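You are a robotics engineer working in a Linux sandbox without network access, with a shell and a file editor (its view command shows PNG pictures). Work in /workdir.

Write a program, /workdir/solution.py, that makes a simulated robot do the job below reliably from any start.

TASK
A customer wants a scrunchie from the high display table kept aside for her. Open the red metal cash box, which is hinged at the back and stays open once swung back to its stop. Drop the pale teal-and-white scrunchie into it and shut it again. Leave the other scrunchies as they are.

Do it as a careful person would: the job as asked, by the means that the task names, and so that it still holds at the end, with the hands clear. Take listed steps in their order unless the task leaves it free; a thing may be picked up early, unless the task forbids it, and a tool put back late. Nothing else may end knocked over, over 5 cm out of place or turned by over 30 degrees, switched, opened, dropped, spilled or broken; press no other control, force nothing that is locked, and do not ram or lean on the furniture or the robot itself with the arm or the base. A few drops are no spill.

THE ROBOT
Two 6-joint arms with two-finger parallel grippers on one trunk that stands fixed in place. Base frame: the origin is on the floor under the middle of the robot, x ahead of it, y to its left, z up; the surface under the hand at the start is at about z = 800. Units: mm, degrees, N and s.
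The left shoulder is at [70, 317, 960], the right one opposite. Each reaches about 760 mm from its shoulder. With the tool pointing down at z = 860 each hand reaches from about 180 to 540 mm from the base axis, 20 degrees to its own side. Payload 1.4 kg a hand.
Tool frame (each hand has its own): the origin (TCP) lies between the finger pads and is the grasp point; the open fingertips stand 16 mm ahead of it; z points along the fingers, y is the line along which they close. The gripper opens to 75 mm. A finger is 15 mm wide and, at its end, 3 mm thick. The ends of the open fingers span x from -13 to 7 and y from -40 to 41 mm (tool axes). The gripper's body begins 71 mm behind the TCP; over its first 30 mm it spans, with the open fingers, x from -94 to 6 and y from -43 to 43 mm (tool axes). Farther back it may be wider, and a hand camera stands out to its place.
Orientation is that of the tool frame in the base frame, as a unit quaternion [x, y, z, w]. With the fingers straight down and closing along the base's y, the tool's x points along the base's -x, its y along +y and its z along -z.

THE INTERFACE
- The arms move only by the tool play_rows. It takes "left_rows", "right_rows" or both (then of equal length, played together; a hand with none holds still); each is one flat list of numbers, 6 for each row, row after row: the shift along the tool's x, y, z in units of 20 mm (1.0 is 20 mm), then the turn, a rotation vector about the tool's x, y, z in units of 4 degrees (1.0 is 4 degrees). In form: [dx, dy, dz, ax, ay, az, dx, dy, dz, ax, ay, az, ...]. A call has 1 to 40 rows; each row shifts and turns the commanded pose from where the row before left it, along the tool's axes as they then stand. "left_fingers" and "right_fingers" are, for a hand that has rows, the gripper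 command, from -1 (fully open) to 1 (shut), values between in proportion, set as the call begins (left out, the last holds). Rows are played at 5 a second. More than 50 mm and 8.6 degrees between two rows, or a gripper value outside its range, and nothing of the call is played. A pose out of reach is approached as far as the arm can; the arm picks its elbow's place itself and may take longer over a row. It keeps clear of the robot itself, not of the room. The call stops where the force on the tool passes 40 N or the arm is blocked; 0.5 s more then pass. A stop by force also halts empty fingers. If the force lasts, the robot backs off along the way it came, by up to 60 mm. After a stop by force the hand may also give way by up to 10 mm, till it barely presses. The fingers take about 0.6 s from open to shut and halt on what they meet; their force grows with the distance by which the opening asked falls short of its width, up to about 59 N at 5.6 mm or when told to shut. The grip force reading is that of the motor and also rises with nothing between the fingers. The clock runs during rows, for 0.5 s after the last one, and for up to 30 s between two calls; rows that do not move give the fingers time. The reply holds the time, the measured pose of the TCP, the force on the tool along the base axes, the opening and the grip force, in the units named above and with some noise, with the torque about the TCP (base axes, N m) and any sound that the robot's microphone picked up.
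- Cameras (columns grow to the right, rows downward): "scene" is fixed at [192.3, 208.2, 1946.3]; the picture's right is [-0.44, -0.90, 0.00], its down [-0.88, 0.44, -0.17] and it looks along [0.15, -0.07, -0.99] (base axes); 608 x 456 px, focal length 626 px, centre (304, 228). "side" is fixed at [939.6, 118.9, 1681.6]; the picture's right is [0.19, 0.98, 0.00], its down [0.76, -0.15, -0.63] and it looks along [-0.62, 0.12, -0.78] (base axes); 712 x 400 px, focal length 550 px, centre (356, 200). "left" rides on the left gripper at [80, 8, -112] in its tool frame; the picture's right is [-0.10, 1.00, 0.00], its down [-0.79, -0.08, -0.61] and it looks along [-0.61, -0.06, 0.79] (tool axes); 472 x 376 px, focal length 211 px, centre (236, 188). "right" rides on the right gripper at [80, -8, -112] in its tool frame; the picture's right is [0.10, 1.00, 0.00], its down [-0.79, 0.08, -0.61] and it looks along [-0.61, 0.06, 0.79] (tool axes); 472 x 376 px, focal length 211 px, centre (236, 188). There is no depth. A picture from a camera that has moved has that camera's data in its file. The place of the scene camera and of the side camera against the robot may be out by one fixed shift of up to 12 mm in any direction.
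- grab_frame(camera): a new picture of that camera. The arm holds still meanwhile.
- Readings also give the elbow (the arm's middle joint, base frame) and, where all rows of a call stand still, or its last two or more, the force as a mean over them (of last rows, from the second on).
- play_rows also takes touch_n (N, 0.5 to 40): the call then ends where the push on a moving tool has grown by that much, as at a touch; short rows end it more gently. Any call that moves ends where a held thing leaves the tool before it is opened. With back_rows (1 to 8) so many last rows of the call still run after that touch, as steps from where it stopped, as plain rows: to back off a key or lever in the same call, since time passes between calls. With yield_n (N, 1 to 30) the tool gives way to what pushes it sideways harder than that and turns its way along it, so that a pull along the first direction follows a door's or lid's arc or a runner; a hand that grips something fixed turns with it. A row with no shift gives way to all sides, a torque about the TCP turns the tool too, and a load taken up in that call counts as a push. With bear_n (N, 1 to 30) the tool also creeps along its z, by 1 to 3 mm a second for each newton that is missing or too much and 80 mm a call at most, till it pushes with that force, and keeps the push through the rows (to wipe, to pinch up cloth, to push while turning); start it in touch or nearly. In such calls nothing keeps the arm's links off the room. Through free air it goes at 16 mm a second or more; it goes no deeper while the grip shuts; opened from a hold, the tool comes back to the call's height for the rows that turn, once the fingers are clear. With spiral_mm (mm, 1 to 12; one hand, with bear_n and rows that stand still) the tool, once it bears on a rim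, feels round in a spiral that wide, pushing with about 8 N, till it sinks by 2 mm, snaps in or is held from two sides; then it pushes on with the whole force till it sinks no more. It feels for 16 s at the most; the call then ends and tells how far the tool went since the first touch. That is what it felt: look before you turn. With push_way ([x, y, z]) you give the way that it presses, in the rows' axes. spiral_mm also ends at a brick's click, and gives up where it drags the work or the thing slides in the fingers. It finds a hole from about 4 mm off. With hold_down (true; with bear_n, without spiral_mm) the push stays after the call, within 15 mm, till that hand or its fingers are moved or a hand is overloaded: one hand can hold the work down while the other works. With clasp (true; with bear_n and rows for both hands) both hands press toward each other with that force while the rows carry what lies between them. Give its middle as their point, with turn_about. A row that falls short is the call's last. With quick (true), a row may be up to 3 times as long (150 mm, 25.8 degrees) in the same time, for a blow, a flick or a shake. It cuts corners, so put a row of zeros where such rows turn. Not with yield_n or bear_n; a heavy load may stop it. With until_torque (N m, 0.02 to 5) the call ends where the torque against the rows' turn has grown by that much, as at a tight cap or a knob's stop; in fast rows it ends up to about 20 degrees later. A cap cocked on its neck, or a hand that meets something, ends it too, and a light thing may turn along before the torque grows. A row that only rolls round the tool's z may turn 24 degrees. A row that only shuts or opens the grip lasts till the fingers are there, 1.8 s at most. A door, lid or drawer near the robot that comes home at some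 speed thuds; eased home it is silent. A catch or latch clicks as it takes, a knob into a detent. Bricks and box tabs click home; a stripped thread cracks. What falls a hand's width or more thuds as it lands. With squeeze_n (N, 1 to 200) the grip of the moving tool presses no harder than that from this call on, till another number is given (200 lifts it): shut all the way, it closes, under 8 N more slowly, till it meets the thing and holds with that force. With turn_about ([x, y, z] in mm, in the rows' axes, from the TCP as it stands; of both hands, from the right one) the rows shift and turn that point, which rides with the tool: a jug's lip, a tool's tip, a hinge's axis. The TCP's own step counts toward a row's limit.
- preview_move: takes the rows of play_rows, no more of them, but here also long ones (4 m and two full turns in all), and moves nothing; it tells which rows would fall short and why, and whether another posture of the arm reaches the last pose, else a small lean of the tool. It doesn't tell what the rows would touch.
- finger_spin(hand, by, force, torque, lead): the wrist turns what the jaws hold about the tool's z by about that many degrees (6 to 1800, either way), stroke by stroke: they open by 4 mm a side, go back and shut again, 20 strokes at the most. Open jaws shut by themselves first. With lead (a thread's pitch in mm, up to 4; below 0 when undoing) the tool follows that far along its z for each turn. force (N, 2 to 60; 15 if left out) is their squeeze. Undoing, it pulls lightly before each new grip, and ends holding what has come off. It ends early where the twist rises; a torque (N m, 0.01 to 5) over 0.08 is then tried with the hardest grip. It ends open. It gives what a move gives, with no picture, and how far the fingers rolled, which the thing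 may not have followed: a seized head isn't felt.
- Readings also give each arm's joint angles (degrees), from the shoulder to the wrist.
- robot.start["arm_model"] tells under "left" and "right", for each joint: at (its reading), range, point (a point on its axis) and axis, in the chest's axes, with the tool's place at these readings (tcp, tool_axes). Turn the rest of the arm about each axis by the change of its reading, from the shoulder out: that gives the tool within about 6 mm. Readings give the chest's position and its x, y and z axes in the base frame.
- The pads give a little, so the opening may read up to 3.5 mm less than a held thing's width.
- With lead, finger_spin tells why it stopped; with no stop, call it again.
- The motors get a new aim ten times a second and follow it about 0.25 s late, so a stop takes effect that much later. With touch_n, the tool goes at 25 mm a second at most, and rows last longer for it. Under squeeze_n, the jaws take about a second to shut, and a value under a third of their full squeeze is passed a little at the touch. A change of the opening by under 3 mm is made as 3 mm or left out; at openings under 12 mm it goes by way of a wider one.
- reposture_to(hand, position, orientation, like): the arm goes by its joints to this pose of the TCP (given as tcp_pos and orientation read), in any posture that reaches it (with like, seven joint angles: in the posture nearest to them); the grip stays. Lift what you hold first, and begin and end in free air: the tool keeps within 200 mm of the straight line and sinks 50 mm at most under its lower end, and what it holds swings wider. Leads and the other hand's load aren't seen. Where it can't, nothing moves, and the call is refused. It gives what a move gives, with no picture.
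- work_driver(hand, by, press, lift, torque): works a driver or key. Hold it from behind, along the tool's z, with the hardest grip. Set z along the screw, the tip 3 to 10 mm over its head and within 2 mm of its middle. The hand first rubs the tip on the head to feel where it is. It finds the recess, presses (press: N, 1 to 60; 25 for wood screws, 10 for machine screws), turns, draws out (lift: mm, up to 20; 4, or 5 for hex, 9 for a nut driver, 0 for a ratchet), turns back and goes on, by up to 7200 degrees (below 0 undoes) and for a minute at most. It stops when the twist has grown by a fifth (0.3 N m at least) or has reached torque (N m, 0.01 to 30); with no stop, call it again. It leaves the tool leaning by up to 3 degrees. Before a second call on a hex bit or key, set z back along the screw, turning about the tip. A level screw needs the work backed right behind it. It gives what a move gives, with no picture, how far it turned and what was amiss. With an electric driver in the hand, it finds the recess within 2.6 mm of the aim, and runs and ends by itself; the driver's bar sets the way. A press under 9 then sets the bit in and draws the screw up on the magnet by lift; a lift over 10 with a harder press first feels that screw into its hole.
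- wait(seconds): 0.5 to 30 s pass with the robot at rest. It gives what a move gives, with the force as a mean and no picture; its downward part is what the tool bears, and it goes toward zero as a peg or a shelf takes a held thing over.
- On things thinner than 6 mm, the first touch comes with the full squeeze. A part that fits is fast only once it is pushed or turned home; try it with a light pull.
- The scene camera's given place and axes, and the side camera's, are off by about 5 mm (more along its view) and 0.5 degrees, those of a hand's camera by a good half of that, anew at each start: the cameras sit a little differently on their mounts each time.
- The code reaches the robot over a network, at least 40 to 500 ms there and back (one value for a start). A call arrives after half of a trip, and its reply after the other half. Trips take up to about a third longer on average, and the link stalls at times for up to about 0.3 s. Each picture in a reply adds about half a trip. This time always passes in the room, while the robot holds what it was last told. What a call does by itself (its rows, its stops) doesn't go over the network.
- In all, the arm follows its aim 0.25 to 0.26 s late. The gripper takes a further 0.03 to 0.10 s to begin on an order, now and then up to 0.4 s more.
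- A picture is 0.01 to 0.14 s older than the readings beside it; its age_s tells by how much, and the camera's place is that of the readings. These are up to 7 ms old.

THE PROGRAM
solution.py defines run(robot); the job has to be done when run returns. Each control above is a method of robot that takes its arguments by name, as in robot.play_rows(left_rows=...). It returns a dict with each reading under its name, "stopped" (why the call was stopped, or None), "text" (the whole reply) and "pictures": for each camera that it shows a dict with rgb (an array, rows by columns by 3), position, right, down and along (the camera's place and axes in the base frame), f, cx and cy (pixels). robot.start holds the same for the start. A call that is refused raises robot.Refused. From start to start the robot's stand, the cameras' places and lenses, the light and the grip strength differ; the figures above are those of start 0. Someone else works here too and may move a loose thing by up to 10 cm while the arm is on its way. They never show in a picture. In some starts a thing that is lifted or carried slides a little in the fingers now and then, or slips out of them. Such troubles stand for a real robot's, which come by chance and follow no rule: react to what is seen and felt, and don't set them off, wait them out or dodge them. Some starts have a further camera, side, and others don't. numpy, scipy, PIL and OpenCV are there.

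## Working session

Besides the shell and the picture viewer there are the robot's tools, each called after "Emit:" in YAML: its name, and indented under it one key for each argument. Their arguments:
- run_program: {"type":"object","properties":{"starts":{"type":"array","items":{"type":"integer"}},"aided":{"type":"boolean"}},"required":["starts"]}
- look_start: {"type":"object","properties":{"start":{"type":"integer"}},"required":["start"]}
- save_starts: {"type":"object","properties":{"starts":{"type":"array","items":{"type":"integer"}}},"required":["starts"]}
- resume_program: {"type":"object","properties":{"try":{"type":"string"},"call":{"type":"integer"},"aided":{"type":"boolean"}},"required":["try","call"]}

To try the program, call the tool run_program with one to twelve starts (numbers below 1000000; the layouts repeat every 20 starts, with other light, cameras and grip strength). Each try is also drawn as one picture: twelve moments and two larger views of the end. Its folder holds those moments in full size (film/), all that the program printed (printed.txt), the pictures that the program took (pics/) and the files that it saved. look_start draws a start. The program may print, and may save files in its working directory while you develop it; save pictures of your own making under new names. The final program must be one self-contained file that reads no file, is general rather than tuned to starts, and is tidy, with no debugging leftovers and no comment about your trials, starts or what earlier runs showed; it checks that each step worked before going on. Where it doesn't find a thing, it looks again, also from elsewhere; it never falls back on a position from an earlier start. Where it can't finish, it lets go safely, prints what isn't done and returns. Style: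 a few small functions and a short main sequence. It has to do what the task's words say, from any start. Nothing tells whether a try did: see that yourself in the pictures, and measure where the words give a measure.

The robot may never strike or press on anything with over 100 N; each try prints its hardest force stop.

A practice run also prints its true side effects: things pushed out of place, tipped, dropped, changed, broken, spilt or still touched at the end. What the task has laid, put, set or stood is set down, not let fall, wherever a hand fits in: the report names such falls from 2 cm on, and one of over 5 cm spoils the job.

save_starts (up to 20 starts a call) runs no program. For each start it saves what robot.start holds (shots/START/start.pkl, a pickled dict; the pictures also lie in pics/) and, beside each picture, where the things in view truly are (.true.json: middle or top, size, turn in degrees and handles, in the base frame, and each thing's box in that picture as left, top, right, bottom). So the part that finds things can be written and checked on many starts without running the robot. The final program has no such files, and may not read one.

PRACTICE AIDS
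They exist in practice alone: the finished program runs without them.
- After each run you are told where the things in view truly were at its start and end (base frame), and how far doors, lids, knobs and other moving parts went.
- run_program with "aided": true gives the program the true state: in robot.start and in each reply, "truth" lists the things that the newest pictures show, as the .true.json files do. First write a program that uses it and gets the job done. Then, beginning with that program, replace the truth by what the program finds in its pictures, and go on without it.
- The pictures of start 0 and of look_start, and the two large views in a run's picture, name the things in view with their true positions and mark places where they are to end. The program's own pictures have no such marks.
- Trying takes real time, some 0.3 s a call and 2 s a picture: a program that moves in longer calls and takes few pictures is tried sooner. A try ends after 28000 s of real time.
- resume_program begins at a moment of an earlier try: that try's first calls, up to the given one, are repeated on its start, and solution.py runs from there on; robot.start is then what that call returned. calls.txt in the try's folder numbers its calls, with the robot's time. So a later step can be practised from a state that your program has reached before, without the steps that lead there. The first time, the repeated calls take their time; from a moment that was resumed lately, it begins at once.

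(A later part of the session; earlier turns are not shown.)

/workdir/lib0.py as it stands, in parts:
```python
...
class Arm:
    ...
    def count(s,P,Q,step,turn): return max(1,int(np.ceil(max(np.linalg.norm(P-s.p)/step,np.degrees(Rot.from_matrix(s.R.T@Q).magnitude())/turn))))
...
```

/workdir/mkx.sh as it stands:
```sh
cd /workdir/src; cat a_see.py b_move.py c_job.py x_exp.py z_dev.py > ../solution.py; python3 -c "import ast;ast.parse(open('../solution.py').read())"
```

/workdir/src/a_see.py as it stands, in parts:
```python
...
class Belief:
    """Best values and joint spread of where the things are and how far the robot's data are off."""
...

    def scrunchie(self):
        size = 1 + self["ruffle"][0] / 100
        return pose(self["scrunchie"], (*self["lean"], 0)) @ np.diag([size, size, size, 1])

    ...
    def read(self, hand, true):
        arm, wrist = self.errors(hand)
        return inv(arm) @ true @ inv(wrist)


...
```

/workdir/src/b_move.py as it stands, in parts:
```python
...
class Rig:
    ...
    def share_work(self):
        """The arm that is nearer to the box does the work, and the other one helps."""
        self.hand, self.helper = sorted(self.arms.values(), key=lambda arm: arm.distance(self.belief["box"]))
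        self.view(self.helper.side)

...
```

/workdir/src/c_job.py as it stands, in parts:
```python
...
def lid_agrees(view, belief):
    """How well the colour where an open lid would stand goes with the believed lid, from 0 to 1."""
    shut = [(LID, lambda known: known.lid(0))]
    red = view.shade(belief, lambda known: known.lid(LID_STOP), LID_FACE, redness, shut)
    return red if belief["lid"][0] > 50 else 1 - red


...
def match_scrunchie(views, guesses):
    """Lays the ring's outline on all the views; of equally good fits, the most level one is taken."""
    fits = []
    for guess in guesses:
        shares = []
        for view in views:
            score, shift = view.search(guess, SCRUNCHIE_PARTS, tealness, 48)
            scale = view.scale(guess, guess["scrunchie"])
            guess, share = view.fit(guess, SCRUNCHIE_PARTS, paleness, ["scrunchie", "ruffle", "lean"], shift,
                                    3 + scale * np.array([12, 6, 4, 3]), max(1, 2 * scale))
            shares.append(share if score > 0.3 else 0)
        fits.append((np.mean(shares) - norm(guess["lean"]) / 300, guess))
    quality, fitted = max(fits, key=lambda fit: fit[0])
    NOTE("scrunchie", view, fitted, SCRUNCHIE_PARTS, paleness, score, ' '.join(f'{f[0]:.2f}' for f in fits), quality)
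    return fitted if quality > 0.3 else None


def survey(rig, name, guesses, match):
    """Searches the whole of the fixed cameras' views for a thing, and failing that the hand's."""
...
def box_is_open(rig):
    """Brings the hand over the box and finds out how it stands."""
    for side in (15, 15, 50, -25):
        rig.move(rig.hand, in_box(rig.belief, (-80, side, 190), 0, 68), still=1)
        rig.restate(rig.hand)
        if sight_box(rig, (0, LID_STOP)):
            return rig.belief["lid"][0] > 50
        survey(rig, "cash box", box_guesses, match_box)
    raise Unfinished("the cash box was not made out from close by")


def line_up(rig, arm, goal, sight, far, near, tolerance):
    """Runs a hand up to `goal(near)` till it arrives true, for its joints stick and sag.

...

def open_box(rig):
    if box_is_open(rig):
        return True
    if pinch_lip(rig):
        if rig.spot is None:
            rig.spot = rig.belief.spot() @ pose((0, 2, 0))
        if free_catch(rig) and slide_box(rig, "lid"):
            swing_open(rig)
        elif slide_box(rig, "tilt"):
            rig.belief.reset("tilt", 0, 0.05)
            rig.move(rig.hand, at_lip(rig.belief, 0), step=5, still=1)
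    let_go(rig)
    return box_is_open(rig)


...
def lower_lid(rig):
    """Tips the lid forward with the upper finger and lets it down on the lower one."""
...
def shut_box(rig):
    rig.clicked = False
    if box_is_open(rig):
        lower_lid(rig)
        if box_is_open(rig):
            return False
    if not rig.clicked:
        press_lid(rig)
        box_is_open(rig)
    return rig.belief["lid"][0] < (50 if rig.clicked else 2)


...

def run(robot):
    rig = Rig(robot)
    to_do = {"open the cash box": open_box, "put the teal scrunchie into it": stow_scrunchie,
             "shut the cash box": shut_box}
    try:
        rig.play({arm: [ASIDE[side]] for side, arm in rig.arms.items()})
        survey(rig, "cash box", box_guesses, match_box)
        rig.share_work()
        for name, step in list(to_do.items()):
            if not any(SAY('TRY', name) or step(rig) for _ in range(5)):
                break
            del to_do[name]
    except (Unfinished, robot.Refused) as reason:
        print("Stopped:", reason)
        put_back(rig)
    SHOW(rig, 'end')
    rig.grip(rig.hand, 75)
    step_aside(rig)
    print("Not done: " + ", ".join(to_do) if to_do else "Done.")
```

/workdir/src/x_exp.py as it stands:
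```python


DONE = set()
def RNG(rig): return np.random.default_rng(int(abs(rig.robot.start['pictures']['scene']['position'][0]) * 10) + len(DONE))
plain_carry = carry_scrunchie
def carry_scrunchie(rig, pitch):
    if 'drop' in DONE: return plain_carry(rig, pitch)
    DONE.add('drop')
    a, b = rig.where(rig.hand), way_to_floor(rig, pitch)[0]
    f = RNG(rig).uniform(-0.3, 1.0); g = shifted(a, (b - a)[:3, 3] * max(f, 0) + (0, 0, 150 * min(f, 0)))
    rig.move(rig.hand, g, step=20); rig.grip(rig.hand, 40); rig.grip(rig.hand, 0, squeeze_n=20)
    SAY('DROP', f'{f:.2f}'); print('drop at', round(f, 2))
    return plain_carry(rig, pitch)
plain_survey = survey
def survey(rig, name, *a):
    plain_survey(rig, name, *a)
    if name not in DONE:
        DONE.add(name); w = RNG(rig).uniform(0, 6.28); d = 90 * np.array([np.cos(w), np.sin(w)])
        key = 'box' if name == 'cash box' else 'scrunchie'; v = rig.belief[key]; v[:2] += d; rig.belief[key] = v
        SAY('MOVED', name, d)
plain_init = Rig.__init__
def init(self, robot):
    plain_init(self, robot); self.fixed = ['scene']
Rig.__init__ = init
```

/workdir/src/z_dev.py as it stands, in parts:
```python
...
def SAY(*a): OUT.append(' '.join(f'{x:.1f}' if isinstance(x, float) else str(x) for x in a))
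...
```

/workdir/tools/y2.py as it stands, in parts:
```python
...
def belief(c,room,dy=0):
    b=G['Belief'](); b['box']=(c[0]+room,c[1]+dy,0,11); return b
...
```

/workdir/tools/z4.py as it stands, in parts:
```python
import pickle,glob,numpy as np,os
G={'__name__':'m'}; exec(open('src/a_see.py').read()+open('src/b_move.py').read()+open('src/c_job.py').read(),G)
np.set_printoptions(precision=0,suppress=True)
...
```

```bash
cd /workdir; python3 - <<'E'
s=open('src/c_job.py').read()
def rep(a,b):
    global s
    assert s.count(a)==1,(a,s.count(a))
    s=s.replace(a,b)
rep("""    return red if belief["lid"][0] > 50 else 1 - red""","""    return red if belief.lid_is_up() else 1 - red""")
rep("""            return rig.belief["lid"][0] > 50
""","""            return rig.belief.lid_is_up()
""")
rep("""    return fitted if quality > 0.3 else None""","""    return fitted if quality > (0.45 if len(views) > 1 else 0.3) else None""")
rep("""def open_box(rig):
    if box_is_open(rig):
        return True
""","""def open_box(rig):
    if rig.belief.lid_is_up():
        return True
""")
rep("""    rig.clicked = False
    if box_is_open(rig):
        lower_lid(rig)""","""    rig.clicked = False
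    if rig.belief.lid_is_up():
        lower_lid(rig)""")
rep("""def run(robot):
""",'''def take_stock(rig):
    """Finds the box from a blank belief, chooses the working hand and looks from close by."""
    rig.belief = Belief()
    survey(rig, "cash box", box_guesses, match_box)
    rig.share_work()
    box_is_open(rig)


def carry_out(rig, step):
    """Tries a step a few times; a wrong belief may be why it failed, so it starts afresh."""
    for attempt in range(5):
        if attempt:
            take_stock(rig)
        SAY('TRY', step.__name__)
        if step(rig):
            return True
    return False


def run(robot):
''')
rep("""        survey(rig, "cash box", box_guesses, match_box)
        rig.share_work()
        for name, step in list(to_do.items()):
            if not any(SAY('TRY', name) or step(rig) for _ in range(5)):
                break
""","""        take_stock(rig)
        for name, step in list(to_do.items()):
            if not carry_out(rig, step):
                break
""")
open('src/c_job.py','w').write(s)
s=open('src/a_see.py').read()
rep("""    def scrunchie(self):
""","""    def lid_is_up(self):
        return self["lid"][0] > 50

    def scrunchie(self):
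""")
open('src/a_see.py','w').write(s)
E
python3 tools/final.py; sh mkx.sh
```

```text
never used: {'run'}
undefined: set()
lines 1143 long: []
```

Emit:
run_program:
  starts: [4015,9,3,2035,5,12]
  aided: true

```text
start 4015: the program ran to its end; ended at 649 s after 409 calls; force stops 0; side effects: none; picture: runs/074_start4015/film.png
truly, at the start (base frame, mm): scrunchie middle [736.0, -116.0, 971.0], turned -55.0 degrees; cash box middle [545.0, -251.0, 826.0], turned -124.0 degrees; cash box lid middle [543.0, -250.0, 876.0], turned to -0.0 degrees (shut 0.0, open 105.0); quilted handbag middle [410.0, -425.0, 880.0], turned 55.0 degrees; woven shoulder bag middle [366.0, -400.0, 1072.0], turned 55.0 degrees; zip pouch middle [288.0, -572.0, 857.0], turned 55.0 degrees; scrunchie middle [729.0, -69.0, 943.0], turned -155.0 degrees; scrunchie middle [777.0, -163.0, 943.0], turned 55.0 degrees; sweater on a hanger middle [737.0, 559.0, 941.0], turned 41.0 degrees; pedestal tray middle [796.0, -91.0, 873.0], turned 55.0 degrees; sweater on a hanger middle [767.0, 525.0, 941.0], turned 41.0 degrees; sweater on a hanger middle [797.0, 490.0, 941.0], turned 41.0 degrees; visor middle [451.0, -673.0, 836.0], turned 51.0 degrees
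truly, at the end (base frame, mm): scrunchie middle [556.0, -213.0, 817.0], turned -78.0 degrees; cash box middle [550.0, -243.0, 826.0], turned -122.0 degrees; woven shoulder bag middle [366.0, -400.0, 1072.0], turned 44.0 degrees; quilted handbag middle [408.0, -432.0, 880.0], turned 55.0 degrees; trucker cap middle [441.0, -403.0, 1284.0], turned 79.0 degrees; zip pouch middle [288.0, -572.0, 857.0], turned 55.0 degrees; cash box lid middle [548.0, -242.0, 876.0], turned to -0.0 degrees (shut 0.0, open 105.0)
truly, parts that move: cash box lid turns from 0 (shut) to 105 (open) degrees: -0 at the start, -0 to 105 on the way, -0 at the end
drop at -0.02
Done.

start 9: the program ran to its end; ended at 300 s after 153 calls; force stops 0; side effects: none; picture: runs/074_start9/film.png
truly, at the start (base frame, mm): scrunchie middle [426.0, 403.0, 971.0], turned -10.0 degrees; cash box middle [386.0, 172.0, 826.0], turned -79.0 degrees; zip pouch middle [432.0, -236.0, 857.0], turned 100.0 degrees; shoe riser middle [444.0, -478.0, 828.0], turned 100.0 degrees; sneaker middle [445.0, -483.0, 904.0], turned 94.0 degrees; scrunchie middle [387.0, 432.0, 943.0], turned -110.0 degrees; scrunchie middle [418.0, 531.0, 943.0], turned -160.0 degrees; quilted handbag middle [414.0, -46.0, 880.0], turned 100.0 degrees; woven shoulder bag middle [365.0, -59.0, 1072.0], turned 100.0 degrees; pedestal tray middle [451.0, 463.0, 873.0], turned 100.0 degrees; scrunchie middle [456.0, 492.0, 971.0], turned -60.0 degrees; visor middle [618.0, -192.0, 836.0], turned 96.0 degrees; sneaker middle [585.0, -471.0, 848.0], turned 92.0 degrees; sweater on a hanger middle [85.0, 871.0, 941.0], turned 86.0 degrees; scrunchie middle [488.0, 398.0, 943.0], turned 100.0 degrees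; scrunchie middle [514.0, 495.0, 943.0], turned 150.0 degrees
truly, at the end (base frame, mm): scrunchie middle [386.0, 221.0, 817.0], turned -19.0 degrees; cash box middle [385.0, 174.0, 827.0], turned -78.0 degrees; scrunchie middle [387.0, 433.0, 943.0], turned -110.0 degrees; scrunchie middle [418.0, 531.0, 943.0], turned -160.0 degrees; woven shoulder bag middle [365.0, -59.0, 1072.0], turned 100.0 degrees; scrunchie middle [456.0, 492.0, 971.0], turned -60.0 degrees; pedestal tray middle [451.0, 463.0, 873.0], turned 100.0 degrees; zip pouch middle [432.0, -236.0, 857.0], turned 100.0 degrees; scrunchie middle [490.0, 399.0, 943.0], turned 101.0 degrees; scrunchie middle [514.0, 495.0, 943.0], turned 150.0 degrees; quilted handbag middle [414.0, -46.0, 880.0], turned 100.0 degrees; sneaker middle [445.0, -483.0, 904.0], turned 94.0 degrees; shoe riser middle [444.0, -478.0, 828.0], turned 100.0 degrees; cash box lid middle [383.0, 173.0, 876.0], turned to -0.0 degrees (shut 0.0, open 105.0); trucker cap middle [414.0, -24.0, 1292.0], turned 110.0 degrees; sunglasses middle [563.0, 419.0, 826.0], turned 82.0 degrees
truly, parts that move: cash box lid turns from 0 (shut) to 105 (open) degrees: -0 at the start, -0 to 105 on the way, -0 at the end
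drop at 0.35
Done.

start 3: the program ran to its end; ended at 233 s after 132 calls; force stops 0; side effects: none; picture: runs/074_start3/film.png
truly, at the start (base frame, mm): scrunchie middle [426.0, 403.0, 971.0], turned -10.0 degrees; cash box middle [386.0, 172.0, 826.0], turned -79.0 degrees; zip pouch middle [432.0, -236.0, 857.0], turned 100.0 degrees; shoe riser middle [444.0, -478.0, 828.0], turned 100.0 degrees; sneaker middle [445.0, -483.0, 904.0], turned 94.0 degrees; scrunchie middle [387.0, 432.0, 943.0], turned -110.0 degrees; scrunchie middle [418.0, 531.0, 943.0], turned -160.0 degrees; quilted handbag middle [414.0, -46.0, 880.0], turned 100.0 degrees; woven shoulder bag middle [365.0, -59.0, 1072.0], turned 100.0 degrees; pedestal tray middle [451.0, 463.0, 873.0], turned 100.0 degrees; scrunchie middle [456.0, 492.0, 971.0], turned -60.0 degrees; visor middle [618.0, -192.0, 836.0], turned 96.0 degrees; sneaker middle [585.0, -471.0, 848.0], turned 92.0 degrees; scrunchie middle [488.0, 398.0, 943.0], turned 100.0 degrees; scrunchie middle [514.0, 495.0, 943.0], turned 150.0 degrees; sweater on a hanger middle [85.0, 871.0, 941.0], turned 86.0 degrees
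truly, at the end (base frame, mm): scrunchie middle [376.0, 214.0, 817.0], turned -25.0 degrees; cash box middle [376.0, 168.0, 827.0], turned -78.0 degrees; scrunchie middle [387.0, 433.0, 943.0], turned -109.0 degrees; scrunchie middle [418.0, 531.0, 943.0], turned -160.0 degrees; woven shoulder bag middle [365.0, -59.0, 1072.0], turned 100.0 degrees; scrunchie middle [456.0, 492.0, 971.0], turned -60.0 degrees; pedestal tray middle [451.0, 463.0, 873.0], turned 100.0 degrees; zip pouch middle [432.0, -236.0, 857.0], turned 100.0 degrees; scrunchie middle [489.0, 398.0, 943.0], turned 101.0 degrees; scrunchie middle [514.0, 495.0, 943.0], turned 150.0 degrees; quilted handbag middle [414.0, -51.0, 880.0], turned 101.0 degrees; sneaker middle [445.0, -483.0, 904.0], turned 94.0 degrees; shoe riser middle [444.0, -478.0, 828.0], turned 100.0 degrees; cash box lid middle [373.0, 167.0, 876.0], turned to -0.0 degrees (shut 0.0, open 105.0); trucker cap middle [414.0, -24.0, 1292.0], turned 110.0 degrees
truly, parts that move: cash box lid turns from 0 (shut) to 105 (open) degrees: -0 at the start, -0 to 105 on the way, -0 at the end
drop at 0.0
Done.

start 2035: the program ran to its end; ended at 257 s after 178 calls; force stops 0; side effects: none; picture: runs/074_start2035/film.png
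truly, at the start (base frame, mm): scrunchie middle [736.0, -116.0, 971.0], turned -55.0 degrees; cash box middle [545.0, -251.0, 826.0], turned -124.0 degrees; cash box lid middle [543.0, -250.0, 876.0], turned to -0.0 degrees (shut 0.0, open 105.0); quilted handbag middle [410.0, -425.0, 880.0], turned 55.0 degrees; woven shoulder bag middle [366.0, -400.0, 1072.0], turned 55.0 degrees; zip pouch middle [288.0, -572.0, 857.0], turned 55.0 degrees; scrunchie middle [729.0, -69.0, 943.0], turned -155.0 degrees; scrunchie middle [777.0, -163.0, 943.0], turned 55.0 degrees; sweater on a hanger middle [737.0, 559.0, 941.0], turned 41.0 degrees; pedestal tray middle [796.0, -91.0, 873.0], turned 55.0 degrees; sweater on a hanger middle [767.0, 525.0, 941.0], turned 41.0 degrees; sweater on a hanger middle [797.0, 490.0, 941.0], turned 41.0 degrees; visor middle [451.0, -673.0, 836.0], turned 51.0 degrees
truly, at the end (base frame, mm): scrunchie middle [605.0, -216.0, 819.0], turned 42.0 degrees; cash box middle [548.0, -246.0, 826.0], turned -123.0 degrees; woven shoulder bag middle [366.0, -400.0, 1072.0], turned 55.0 degrees; quilted handbag middle [410.0, -425.0, 880.0], turned 55.0 degrees; trucker cap middle [426.0, -410.0, 1292.0], turned 65.0 degrees; zip pouch middle [288.0, -572.0, 857.0], turned 55.0 degrees; cash box lid middle [546.0, -245.0, 876.0], turned to -0.0 degrees (shut 0.0, open 105.0)
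truly, parts that move: cash box lid turns from 0 (shut) to 105 (open) degrees: -0 at the start, -0 to 105 on the way, -0 at the end
drop at 0.05
Done.

start 5: the program ran to its end; ended at 228 s after 149 calls; force stops 0; side effects: none; picture: runs/074_start5/film.png
truly, at the start (base frame, mm): scrunchie middle [461.0, 438.0, 971.0], turned -10.0 degrees; cash box middle [422.0, 208.0, 826.0], turned -79.0 degrees; zip pouch middle [467.0, -201.0, 857.0], turned 100.0 degrees; shoe riser middle [479.0, -443.0, 828.0], turned 100.0 degrees; sneaker middle [480.0, -448.0, 904.0], turned 94.0 degrees; scrunchie middle [423.0, 467.0, 943.0], turned -110.0 degrees; scrunchie middle [454.0, 566.0, 943.0], turned -160.0 degrees; quilted handbag middle [449.0, -10.0, 880.0], turned 100.0 degrees; woven shoulder bag middle [401.0, -24.0, 1072.0], turned 100.0 degrees; pedestal tray middle [486.0, 498.0, 873.0], turned 100.0 degrees; scrunchie middle [491.0, 528.0, 971.0], turned -60.0 degrees; sneaker middle [620.0, -436.0, 848.0], turned 92.0 degrees; visor middle [654.0, -157.0, 836.0], turned 96.0 degrees; sweater on a hanger middle [121.0, 907.0, 941.0], turned 86.0 degrees; scrunchie middle [523.0, 434.0, 943.0], turned 100.0 degrees; sweater on a hanger middle [75.0, 910.0, 941.0], turned 86.0 degrees
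truly, at the end (base frame, mm): scrunchie middle [421.0, 251.0, 817.0], turned -11.0 degrees; cash box middle [423.0, 206.0, 826.0], turned -77.0 degrees; scrunchie middle [422.0, 468.0, 943.0], turned -110.0 degrees; scrunchie middle [454.0, 566.0, 943.0], turned -160.0 degrees; scrunchie middle [491.0, 528.0, 971.0], turned -60.0 degrees; woven shoulder bag middle [401.0, -24.0, 1072.0], turned 100.0 degrees; pedestal tray middle [486.0, 498.0, 873.0], turned 100.0 degrees; zip pouch middle [467.0, -201.0, 857.0], turned 100.0 degrees; scrunchie middle [524.0, 434.0, 943.0], turned 100.0 degrees; scrunchie middle [550.0, 530.0, 943.0], turned 150.0 degrees; sneaker middle [480.0, -448.0, 904.0], turned 94.0 degrees; cash box lid middle [420.0, 206.0, 876.0], turned to -0.0 degrees (shut 0.0, open 105.0); shoe riser middle [479.0, -443.0, 828.0], turned 100.0 degrees; quilted handbag middle [450.0, -13.0, 880.0], turned 100.0 degrees; trucker cap middle [450.0, 12.0, 1292.0], turned 110.0 degrees
truly, parts that move: cash box lid turns from 0 (shut) to 105 (open) degrees: -0 at the start, -0 to 105 on the way, -0 at the end
drop at 0.33
Done.

start 12: the program ran to its end; ended at 410 s after 243 calls; force stops 2, the hardest at 40 N; side effects: float box lid was changed; picture: runs/074_start12/film.png
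truly, at the start (base frame, mm): scrunchie middle [497.0, 473.0, 971.0], turned -10.0 degrees; cash box middle [457.0, 243.0, 826.0], turned -79.0 degrees; shoe riser middle [515.0, -407.0, 828.0], turned 100.0 degrees; sneaker middle [516.0, -412.0, 904.0], turned 94.0 degrees; zip pouch middle [503.0, -165.0, 857.0], turned 100.0 degrees; sneaker middle [656.0, -400.0, 848.0], turned 92.0 degrees; scrunchie middle [458.0, 502.0, 943.0], turned -110.0 degrees; sweater on a hanger middle [156.0, 942.0, 941.0], turned 86.0 degrees; scrunchie middle [489.0, 601.0, 943.0], turned -160.0 degrees; sweater on a hanger middle [111.0, 945.0, 941.0], turned 86.0 degrees; quilted handbag middle [484.0, 25.0, 880.0], turned 100.0 degrees; visor middle [689.0, -121.0, 836.0], turned 96.0 degrees; woven shoulder bag middle [436.0, 11.0, 1072.0], turned 100.0 degrees; pedestal tray middle [521.0, 534.0, 873.0], turned 100.0 degrees; scrunchie middle [526.0, 563.0, 971.0], turned -60.0 degrees; buckle sandal middle [766.0, -423.0, 834.0], turned 112.0 degrees
truly, at the end (base frame, mm): scrunchie middle [500.0, 426.0, 815.0], turned -86.0 degrees; cash box middle [454.0, 242.0, 827.0], turned -78.0 degrees; scrunchie middle [467.0, 506.0, 943.0], turned -107.0 degrees; scrunchie middle [493.0, 606.0, 943.0], turned -157.0 degrees; scrunchie middle [532.0, 569.0, 971.0], turned -57.0 degrees; woven shoulder bag middle [436.0, 11.0, 1072.0], turned 100.0 degrees; pedestal tray middle [529.0, 540.0, 873.0], turned 103.0 degrees; zip pouch middle [503.0, -165.0, 857.0], turned 100.0 degrees; scrunchie middle [569.0, 478.0, 943.0], turned 103.0 degrees; sneaker middle [516.0, -412.0, 904.0], turned 94.0 degrees; shoe riser middle [515.0, -407.0, 828.0], turned 100.0 degrees; scrunchie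 middle [591.0, 575.0, 943.0], turned 153.0 degrees; quilted handbag middle [484.0, 25.0, 880.0], turned 100.0 degrees; cash box lid middle [581.0, 270.0, 934.0], turned to 105.0 degrees (shut 0.0, open 105.0)
truly, parts that move: cash box lid turns from 0 (shut) to 105 (open) degrees: -0 at the start, -0 to 105 on the way, 105 at the end
drop at 0.82
Not done: put the teal scrunchie into it, shut the cash box
```

```bash
cd /workdir; python3 - <<'E'
import glob,re
n=0
for f in sorted(glob.glob('runs/0[3-7]*_start*/out.txt')):
    L=open(f).read().split('\n'); 
    if any('DROP' in l for l in L): continue
    g=[i for i,l in enumerate(L) if re.match(r'grip [1-3]\d',l)]
    if not g: continue
    n+=1
    if len(g)>1 or any('left the tool' in l for l in L[g[0]:g[0]+6]): print(f,[L[i] for i in g],[l[:80] for l in L[g[0]:g[0]+8] if 'left the tool' in l])
print(n)
E
grep -c reposture runs/072_*/calls.txt; wc -l runs/072_*/calls.txt; grep -vE 'fall short|servo' runs/074_start12/out.txt | sed -n '/DROP/,$p' | cut -c1-150 | sed -E 's/ +/ /g' | head -50
```

```text
62
runs/072_start56/calls.txt:0
runs/072_start57/calls.txt:0
runs/072_start58/calls.txt:1
runs/072_start59/calls.txt:0
runs/072_start60/calls.txt:0
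runs/072_start61/calls.txt:1
runs/072_start62/calls.txt:0
runs/072_start63/calls.txt:0
  105 runs/072_start56/calls.txt
  109 runs/072_start57/calls.txt
  112 runs/072_start58/calls.txt
  110 runs/072_start59/calls.txt
  120 runs/072_start60/calls.txt
  134 runs/072_start61/calls.txt
  112 runs/072_start62/calls.txt
  121 runs/072_start63/calls.txt
  923 total
DROP 0.82
 fit14 box left 0.65 ['1.53+1.00'] sh 0.88 tilt 0.0 lid 104.1/105.0 err [-2.9 2.3 3.3 -0. ]
 fit15 box left 0.54 ['1.15+0.00', '1.44+1.00'] sh 0.90 tilt 0.0 lid 105.9/105.0 err [-5.4 2.3 3.3 -0. ]
in box 0.000 0.001
 fit16 box scene 0.79 ['1.71+1.00', '1.61+0.00'] sh 0.92 tilt 0.0 lid 106.6/105.0 err [ 2.1 0.3 -0.5 -0.4]
 fit17 box left 0.52 ['1.38+0.01', '1.43+0.98'] sh 0.91 tilt 0.0 lid 105.7/105.0 err [ 3.4 -0.5 -0.4 -0.4]
TRY stow_scrunchie
 fit18 scr scene 0.56 [-124 60] miss 0 sh 0.00 [1.] lean [0. 0.]/180 err [-13.3 -17.6 138.7]
 fit19 scr left 0.61 [ 12 -60] miss 22 sh 0.00 [1.] lean [0. 0.]/180 err [-2.7 -4.7 50.1]
 fit20 scr left 0.83 [ 0 -16] miss 5 sh 0.00 [1.] lean [0. 0.]/180 err [-2.6 -3.6 19.7]
pitch 60
 fit21 scr left 0.84 [-12 -12] miss 5 sh 0.00 [1.] lean [0. 0.]/180 err [ 0.3 -1.3 4.1]
 fit22 scr left 0.78 [-8 -4] miss 4 sh 0.00 [1.] lean [0. 0.]/180 err [-0.2 -1. -0.4]
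 fit23 scr left 0.80 [-4 0] miss 2 sh 0.00 [1.] lean [0. 0.]/180 err [-1.1 -1.2 -1.4]
down [ -7.1 -26.2 18. ] [-15.2 0.9 24.2]
 ! 132 stopped in row 1 (left hand): the force on the tool passed its limit at 40 N (the readings are from 
grip 39.7
 fit24 box left 0.69 ['1.53+1.00'] sh 0.83 tilt 0.0 lid 105.6/105.0 err [-1.7 4. -2. -0.2]
laid l [ 1. 16. 23.] F[-0.4 -1.9 2.6] w39.7 box [-3.1 -0.4 1. ] 1.0 0 lid 105.0
restate left [0. 1.8 1.9] [-0.6 -0.6 -0.6]
 fit25 box left 0.57 ['0.98+0.00', '1.48+1.00'] sh 0.91 tilt 0.0 lid 105.5/105.0 err [ 5.4 5.4 -2.1 -0.5]
in box 0.000 0.001
 fit26 box scene 0.79 ['1.72+1.00', '1.59+0.00'] sh 0.93 tilt 0.0 lid 106.7/105.0 err [ 2.1 0.4 -0.5 -0.4]
 fit27 box left 0.56 ['1.32+0.04', '1.49+0.98'] sh 0.93 tilt 0.0 lid 105.8/105.0 err [ 7.5 3.9 -1.8 -0.5]
TRY stow_scrunchie
 fit28 scr scene 0.41 [-128 52] miss 1 sh 0.00 [1.] lean [0. 0.]/180 err [-11.9 -18.5 139. ]
 fit29 scr left 0.56 [ 12 -60] miss 23 sh 0.00 [1.] lean [0. 0.]/180 err [-3.3 -9.6 53.8]
 fit30 scr left 0.75 [ 4 -16] miss 8 sh 0.00 [1.] lean [0. 0.]/180 err [-4.4 -6.6 26.9]
pitch 60
 fit31 scr left 0.72 [-16 -20] miss 8 sh 0.00 [1.] lean [0. 0.]/180 err [ 0. -2.5 5.2]
 fit32 scr left 0.73 [-8 -8] miss 4 sh 0.00 [1.] lean [0. 0.]/180 err [ 0.8 -1.3 -1.9]
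 fit33 scr left 0.74 [-4 0] miss 2 sh 0.00 [1.] lean [0. 0.]/180 err [-0.1 -1.5 -2.9]
 fit34 scr left 0.79 [-4 4] miss 3 sh 0.00 [1.] lean [0. 0.]/180 err [-1.4 -2.8 -2.9]
down [ -6.7 -27.1 19.7] [-13.6 0.2 23.7]
grip 0.0
 fit35 box left 0.59 ['1.26+0.01', '1.47+1.00'] sh 0.89 tilt 0.0 lid 105.8/105.0 err [ 5.7 2. -1.8 -0.3]
in box 0.000 0.001
 fit36 box scene 0.79 ['1.71+1.00', '1.58+0.00'] sh 0.92 tilt 0.0 lid 106.7/105.0 err [ 2.3 -0. -0.5 -0.4]
 fit37 box left 0.52 ['1.33+0.03', '1.44+0.98'] sh 0.91 tilt 0.0 lid 105.7/105.0 err [ 3.6 -1. -0.5 -0.4]
TRY stow_scrunchie
 fit38 scr scene 0.35 [-136 40] miss 1 sh 0.00 [1.] lean [0. 0.]/180 err [-15.1 -24. 139.5]
 fit39 scr left 0.46 [ 12 -60] miss 23 sh 0.00 [1.] lean [0. 0.]/180 err [ -1.4 -11.2 47.9]
 fit40 scr left 0.66 [ 4 -16] miss 8 sh 0.00 [1.] lean [0. 0.]/180 err [-1.8 -7.8 19.1]
pitch 60
 fit41 scr left 0.58 [-16 -16] miss 7 sh 0.00 [1.] lean [0. 0.]/180 err [ 2.4 -4.3 -1.9]
 fit42 scr left 0.64 [-8 -4] miss 4 sh 0.00 [1.] lean [0. 0.]/180 err [ 2.1 -4.1 -6.8]
 fit43 scr left 0.66 [-4 0] miss 2 sh 0.00 [1.] lean [0. 0.]/180 err [ 1.2 -4.4 -7.7]
 fit44 scr left 0.70 [0 0] miss 0 sh 0.00 [1.] lean [0. 0.]/180 err [ 1.2 -4.4 -7.8]
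down [ -7. -18.7 20.9] [-16.4 -0.8 25.7]
grip 0.8
```

View /workdir/runs/074_start12/film.png

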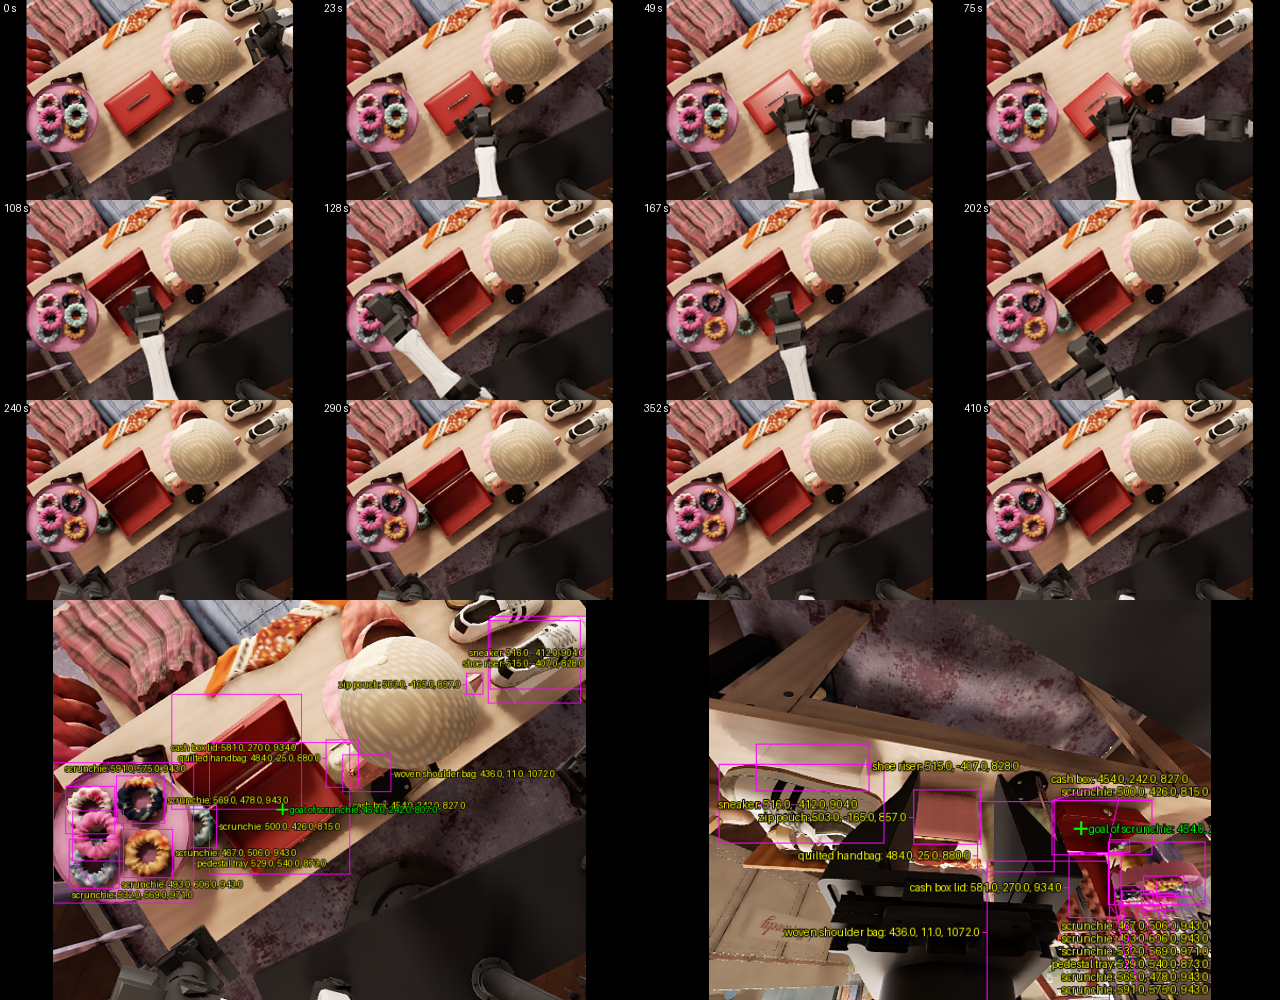

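```bash
cd /workdir; for n in a_see b_move c_job; do cp src/$n.py src/${n}_v20.py; done; python3 tools/final.py; cp solution.py src/final_v20.py; diff src/final_v19.py solution.py
```

```text
never used: {'run'}
undefined: set()
lines 1143 long: []
174a175,177
>     def lid_is_up(self):
>         return self["lid"][0] > 50
> 
570c573
<     return red if belief["lid"][0] > 50 else 1 - red
---
>     return red if belief.lid_is_up() else 1 - red
621c624
<     return fitted if quality > 0.3 else None
---
>     return fitted if quality > (0.45 if len(views) > 1 else 0.3) else None
682c685
<             return rig.belief["lid"][0] > 50
---
>             return rig.belief.lid_is_up()
891c894
<     if box_is_open(rig):
---
>     if rig.belief.lid_is_up():
1094c1097
<     if box_is_open(rig):
---
>     if rig.belief.lid_is_up():
1105a1109,1126
> def take_stock(rig):
>     """Finds the box from a blank belief, chooses the working hand and looks from close by."""
>     rig.belief = Belief()
>     survey(rig, "cash box", box_guesses, match_box)
>     rig.share_work()
>     box_is_open(rig)
> 
> 
> def carry_out(rig, step):
>     """Tries a step a few times; a wrong belief may be why it failed, so it starts afresh."""
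>     for attempt in range(5):
>         if attempt:
>             take_stock(rig)
>         if step(rig):
>             return True
>     return False
> 
> 
1112,1113c1133
<         survey(rig, "cash box", box_guesses, match_box)
<         rig.share_work()
---
>         take_stock(rig)
1115c1135
<             if not any(step(rig) for _ in range(5)):
---
>             if not carry_out(rig, step):
```

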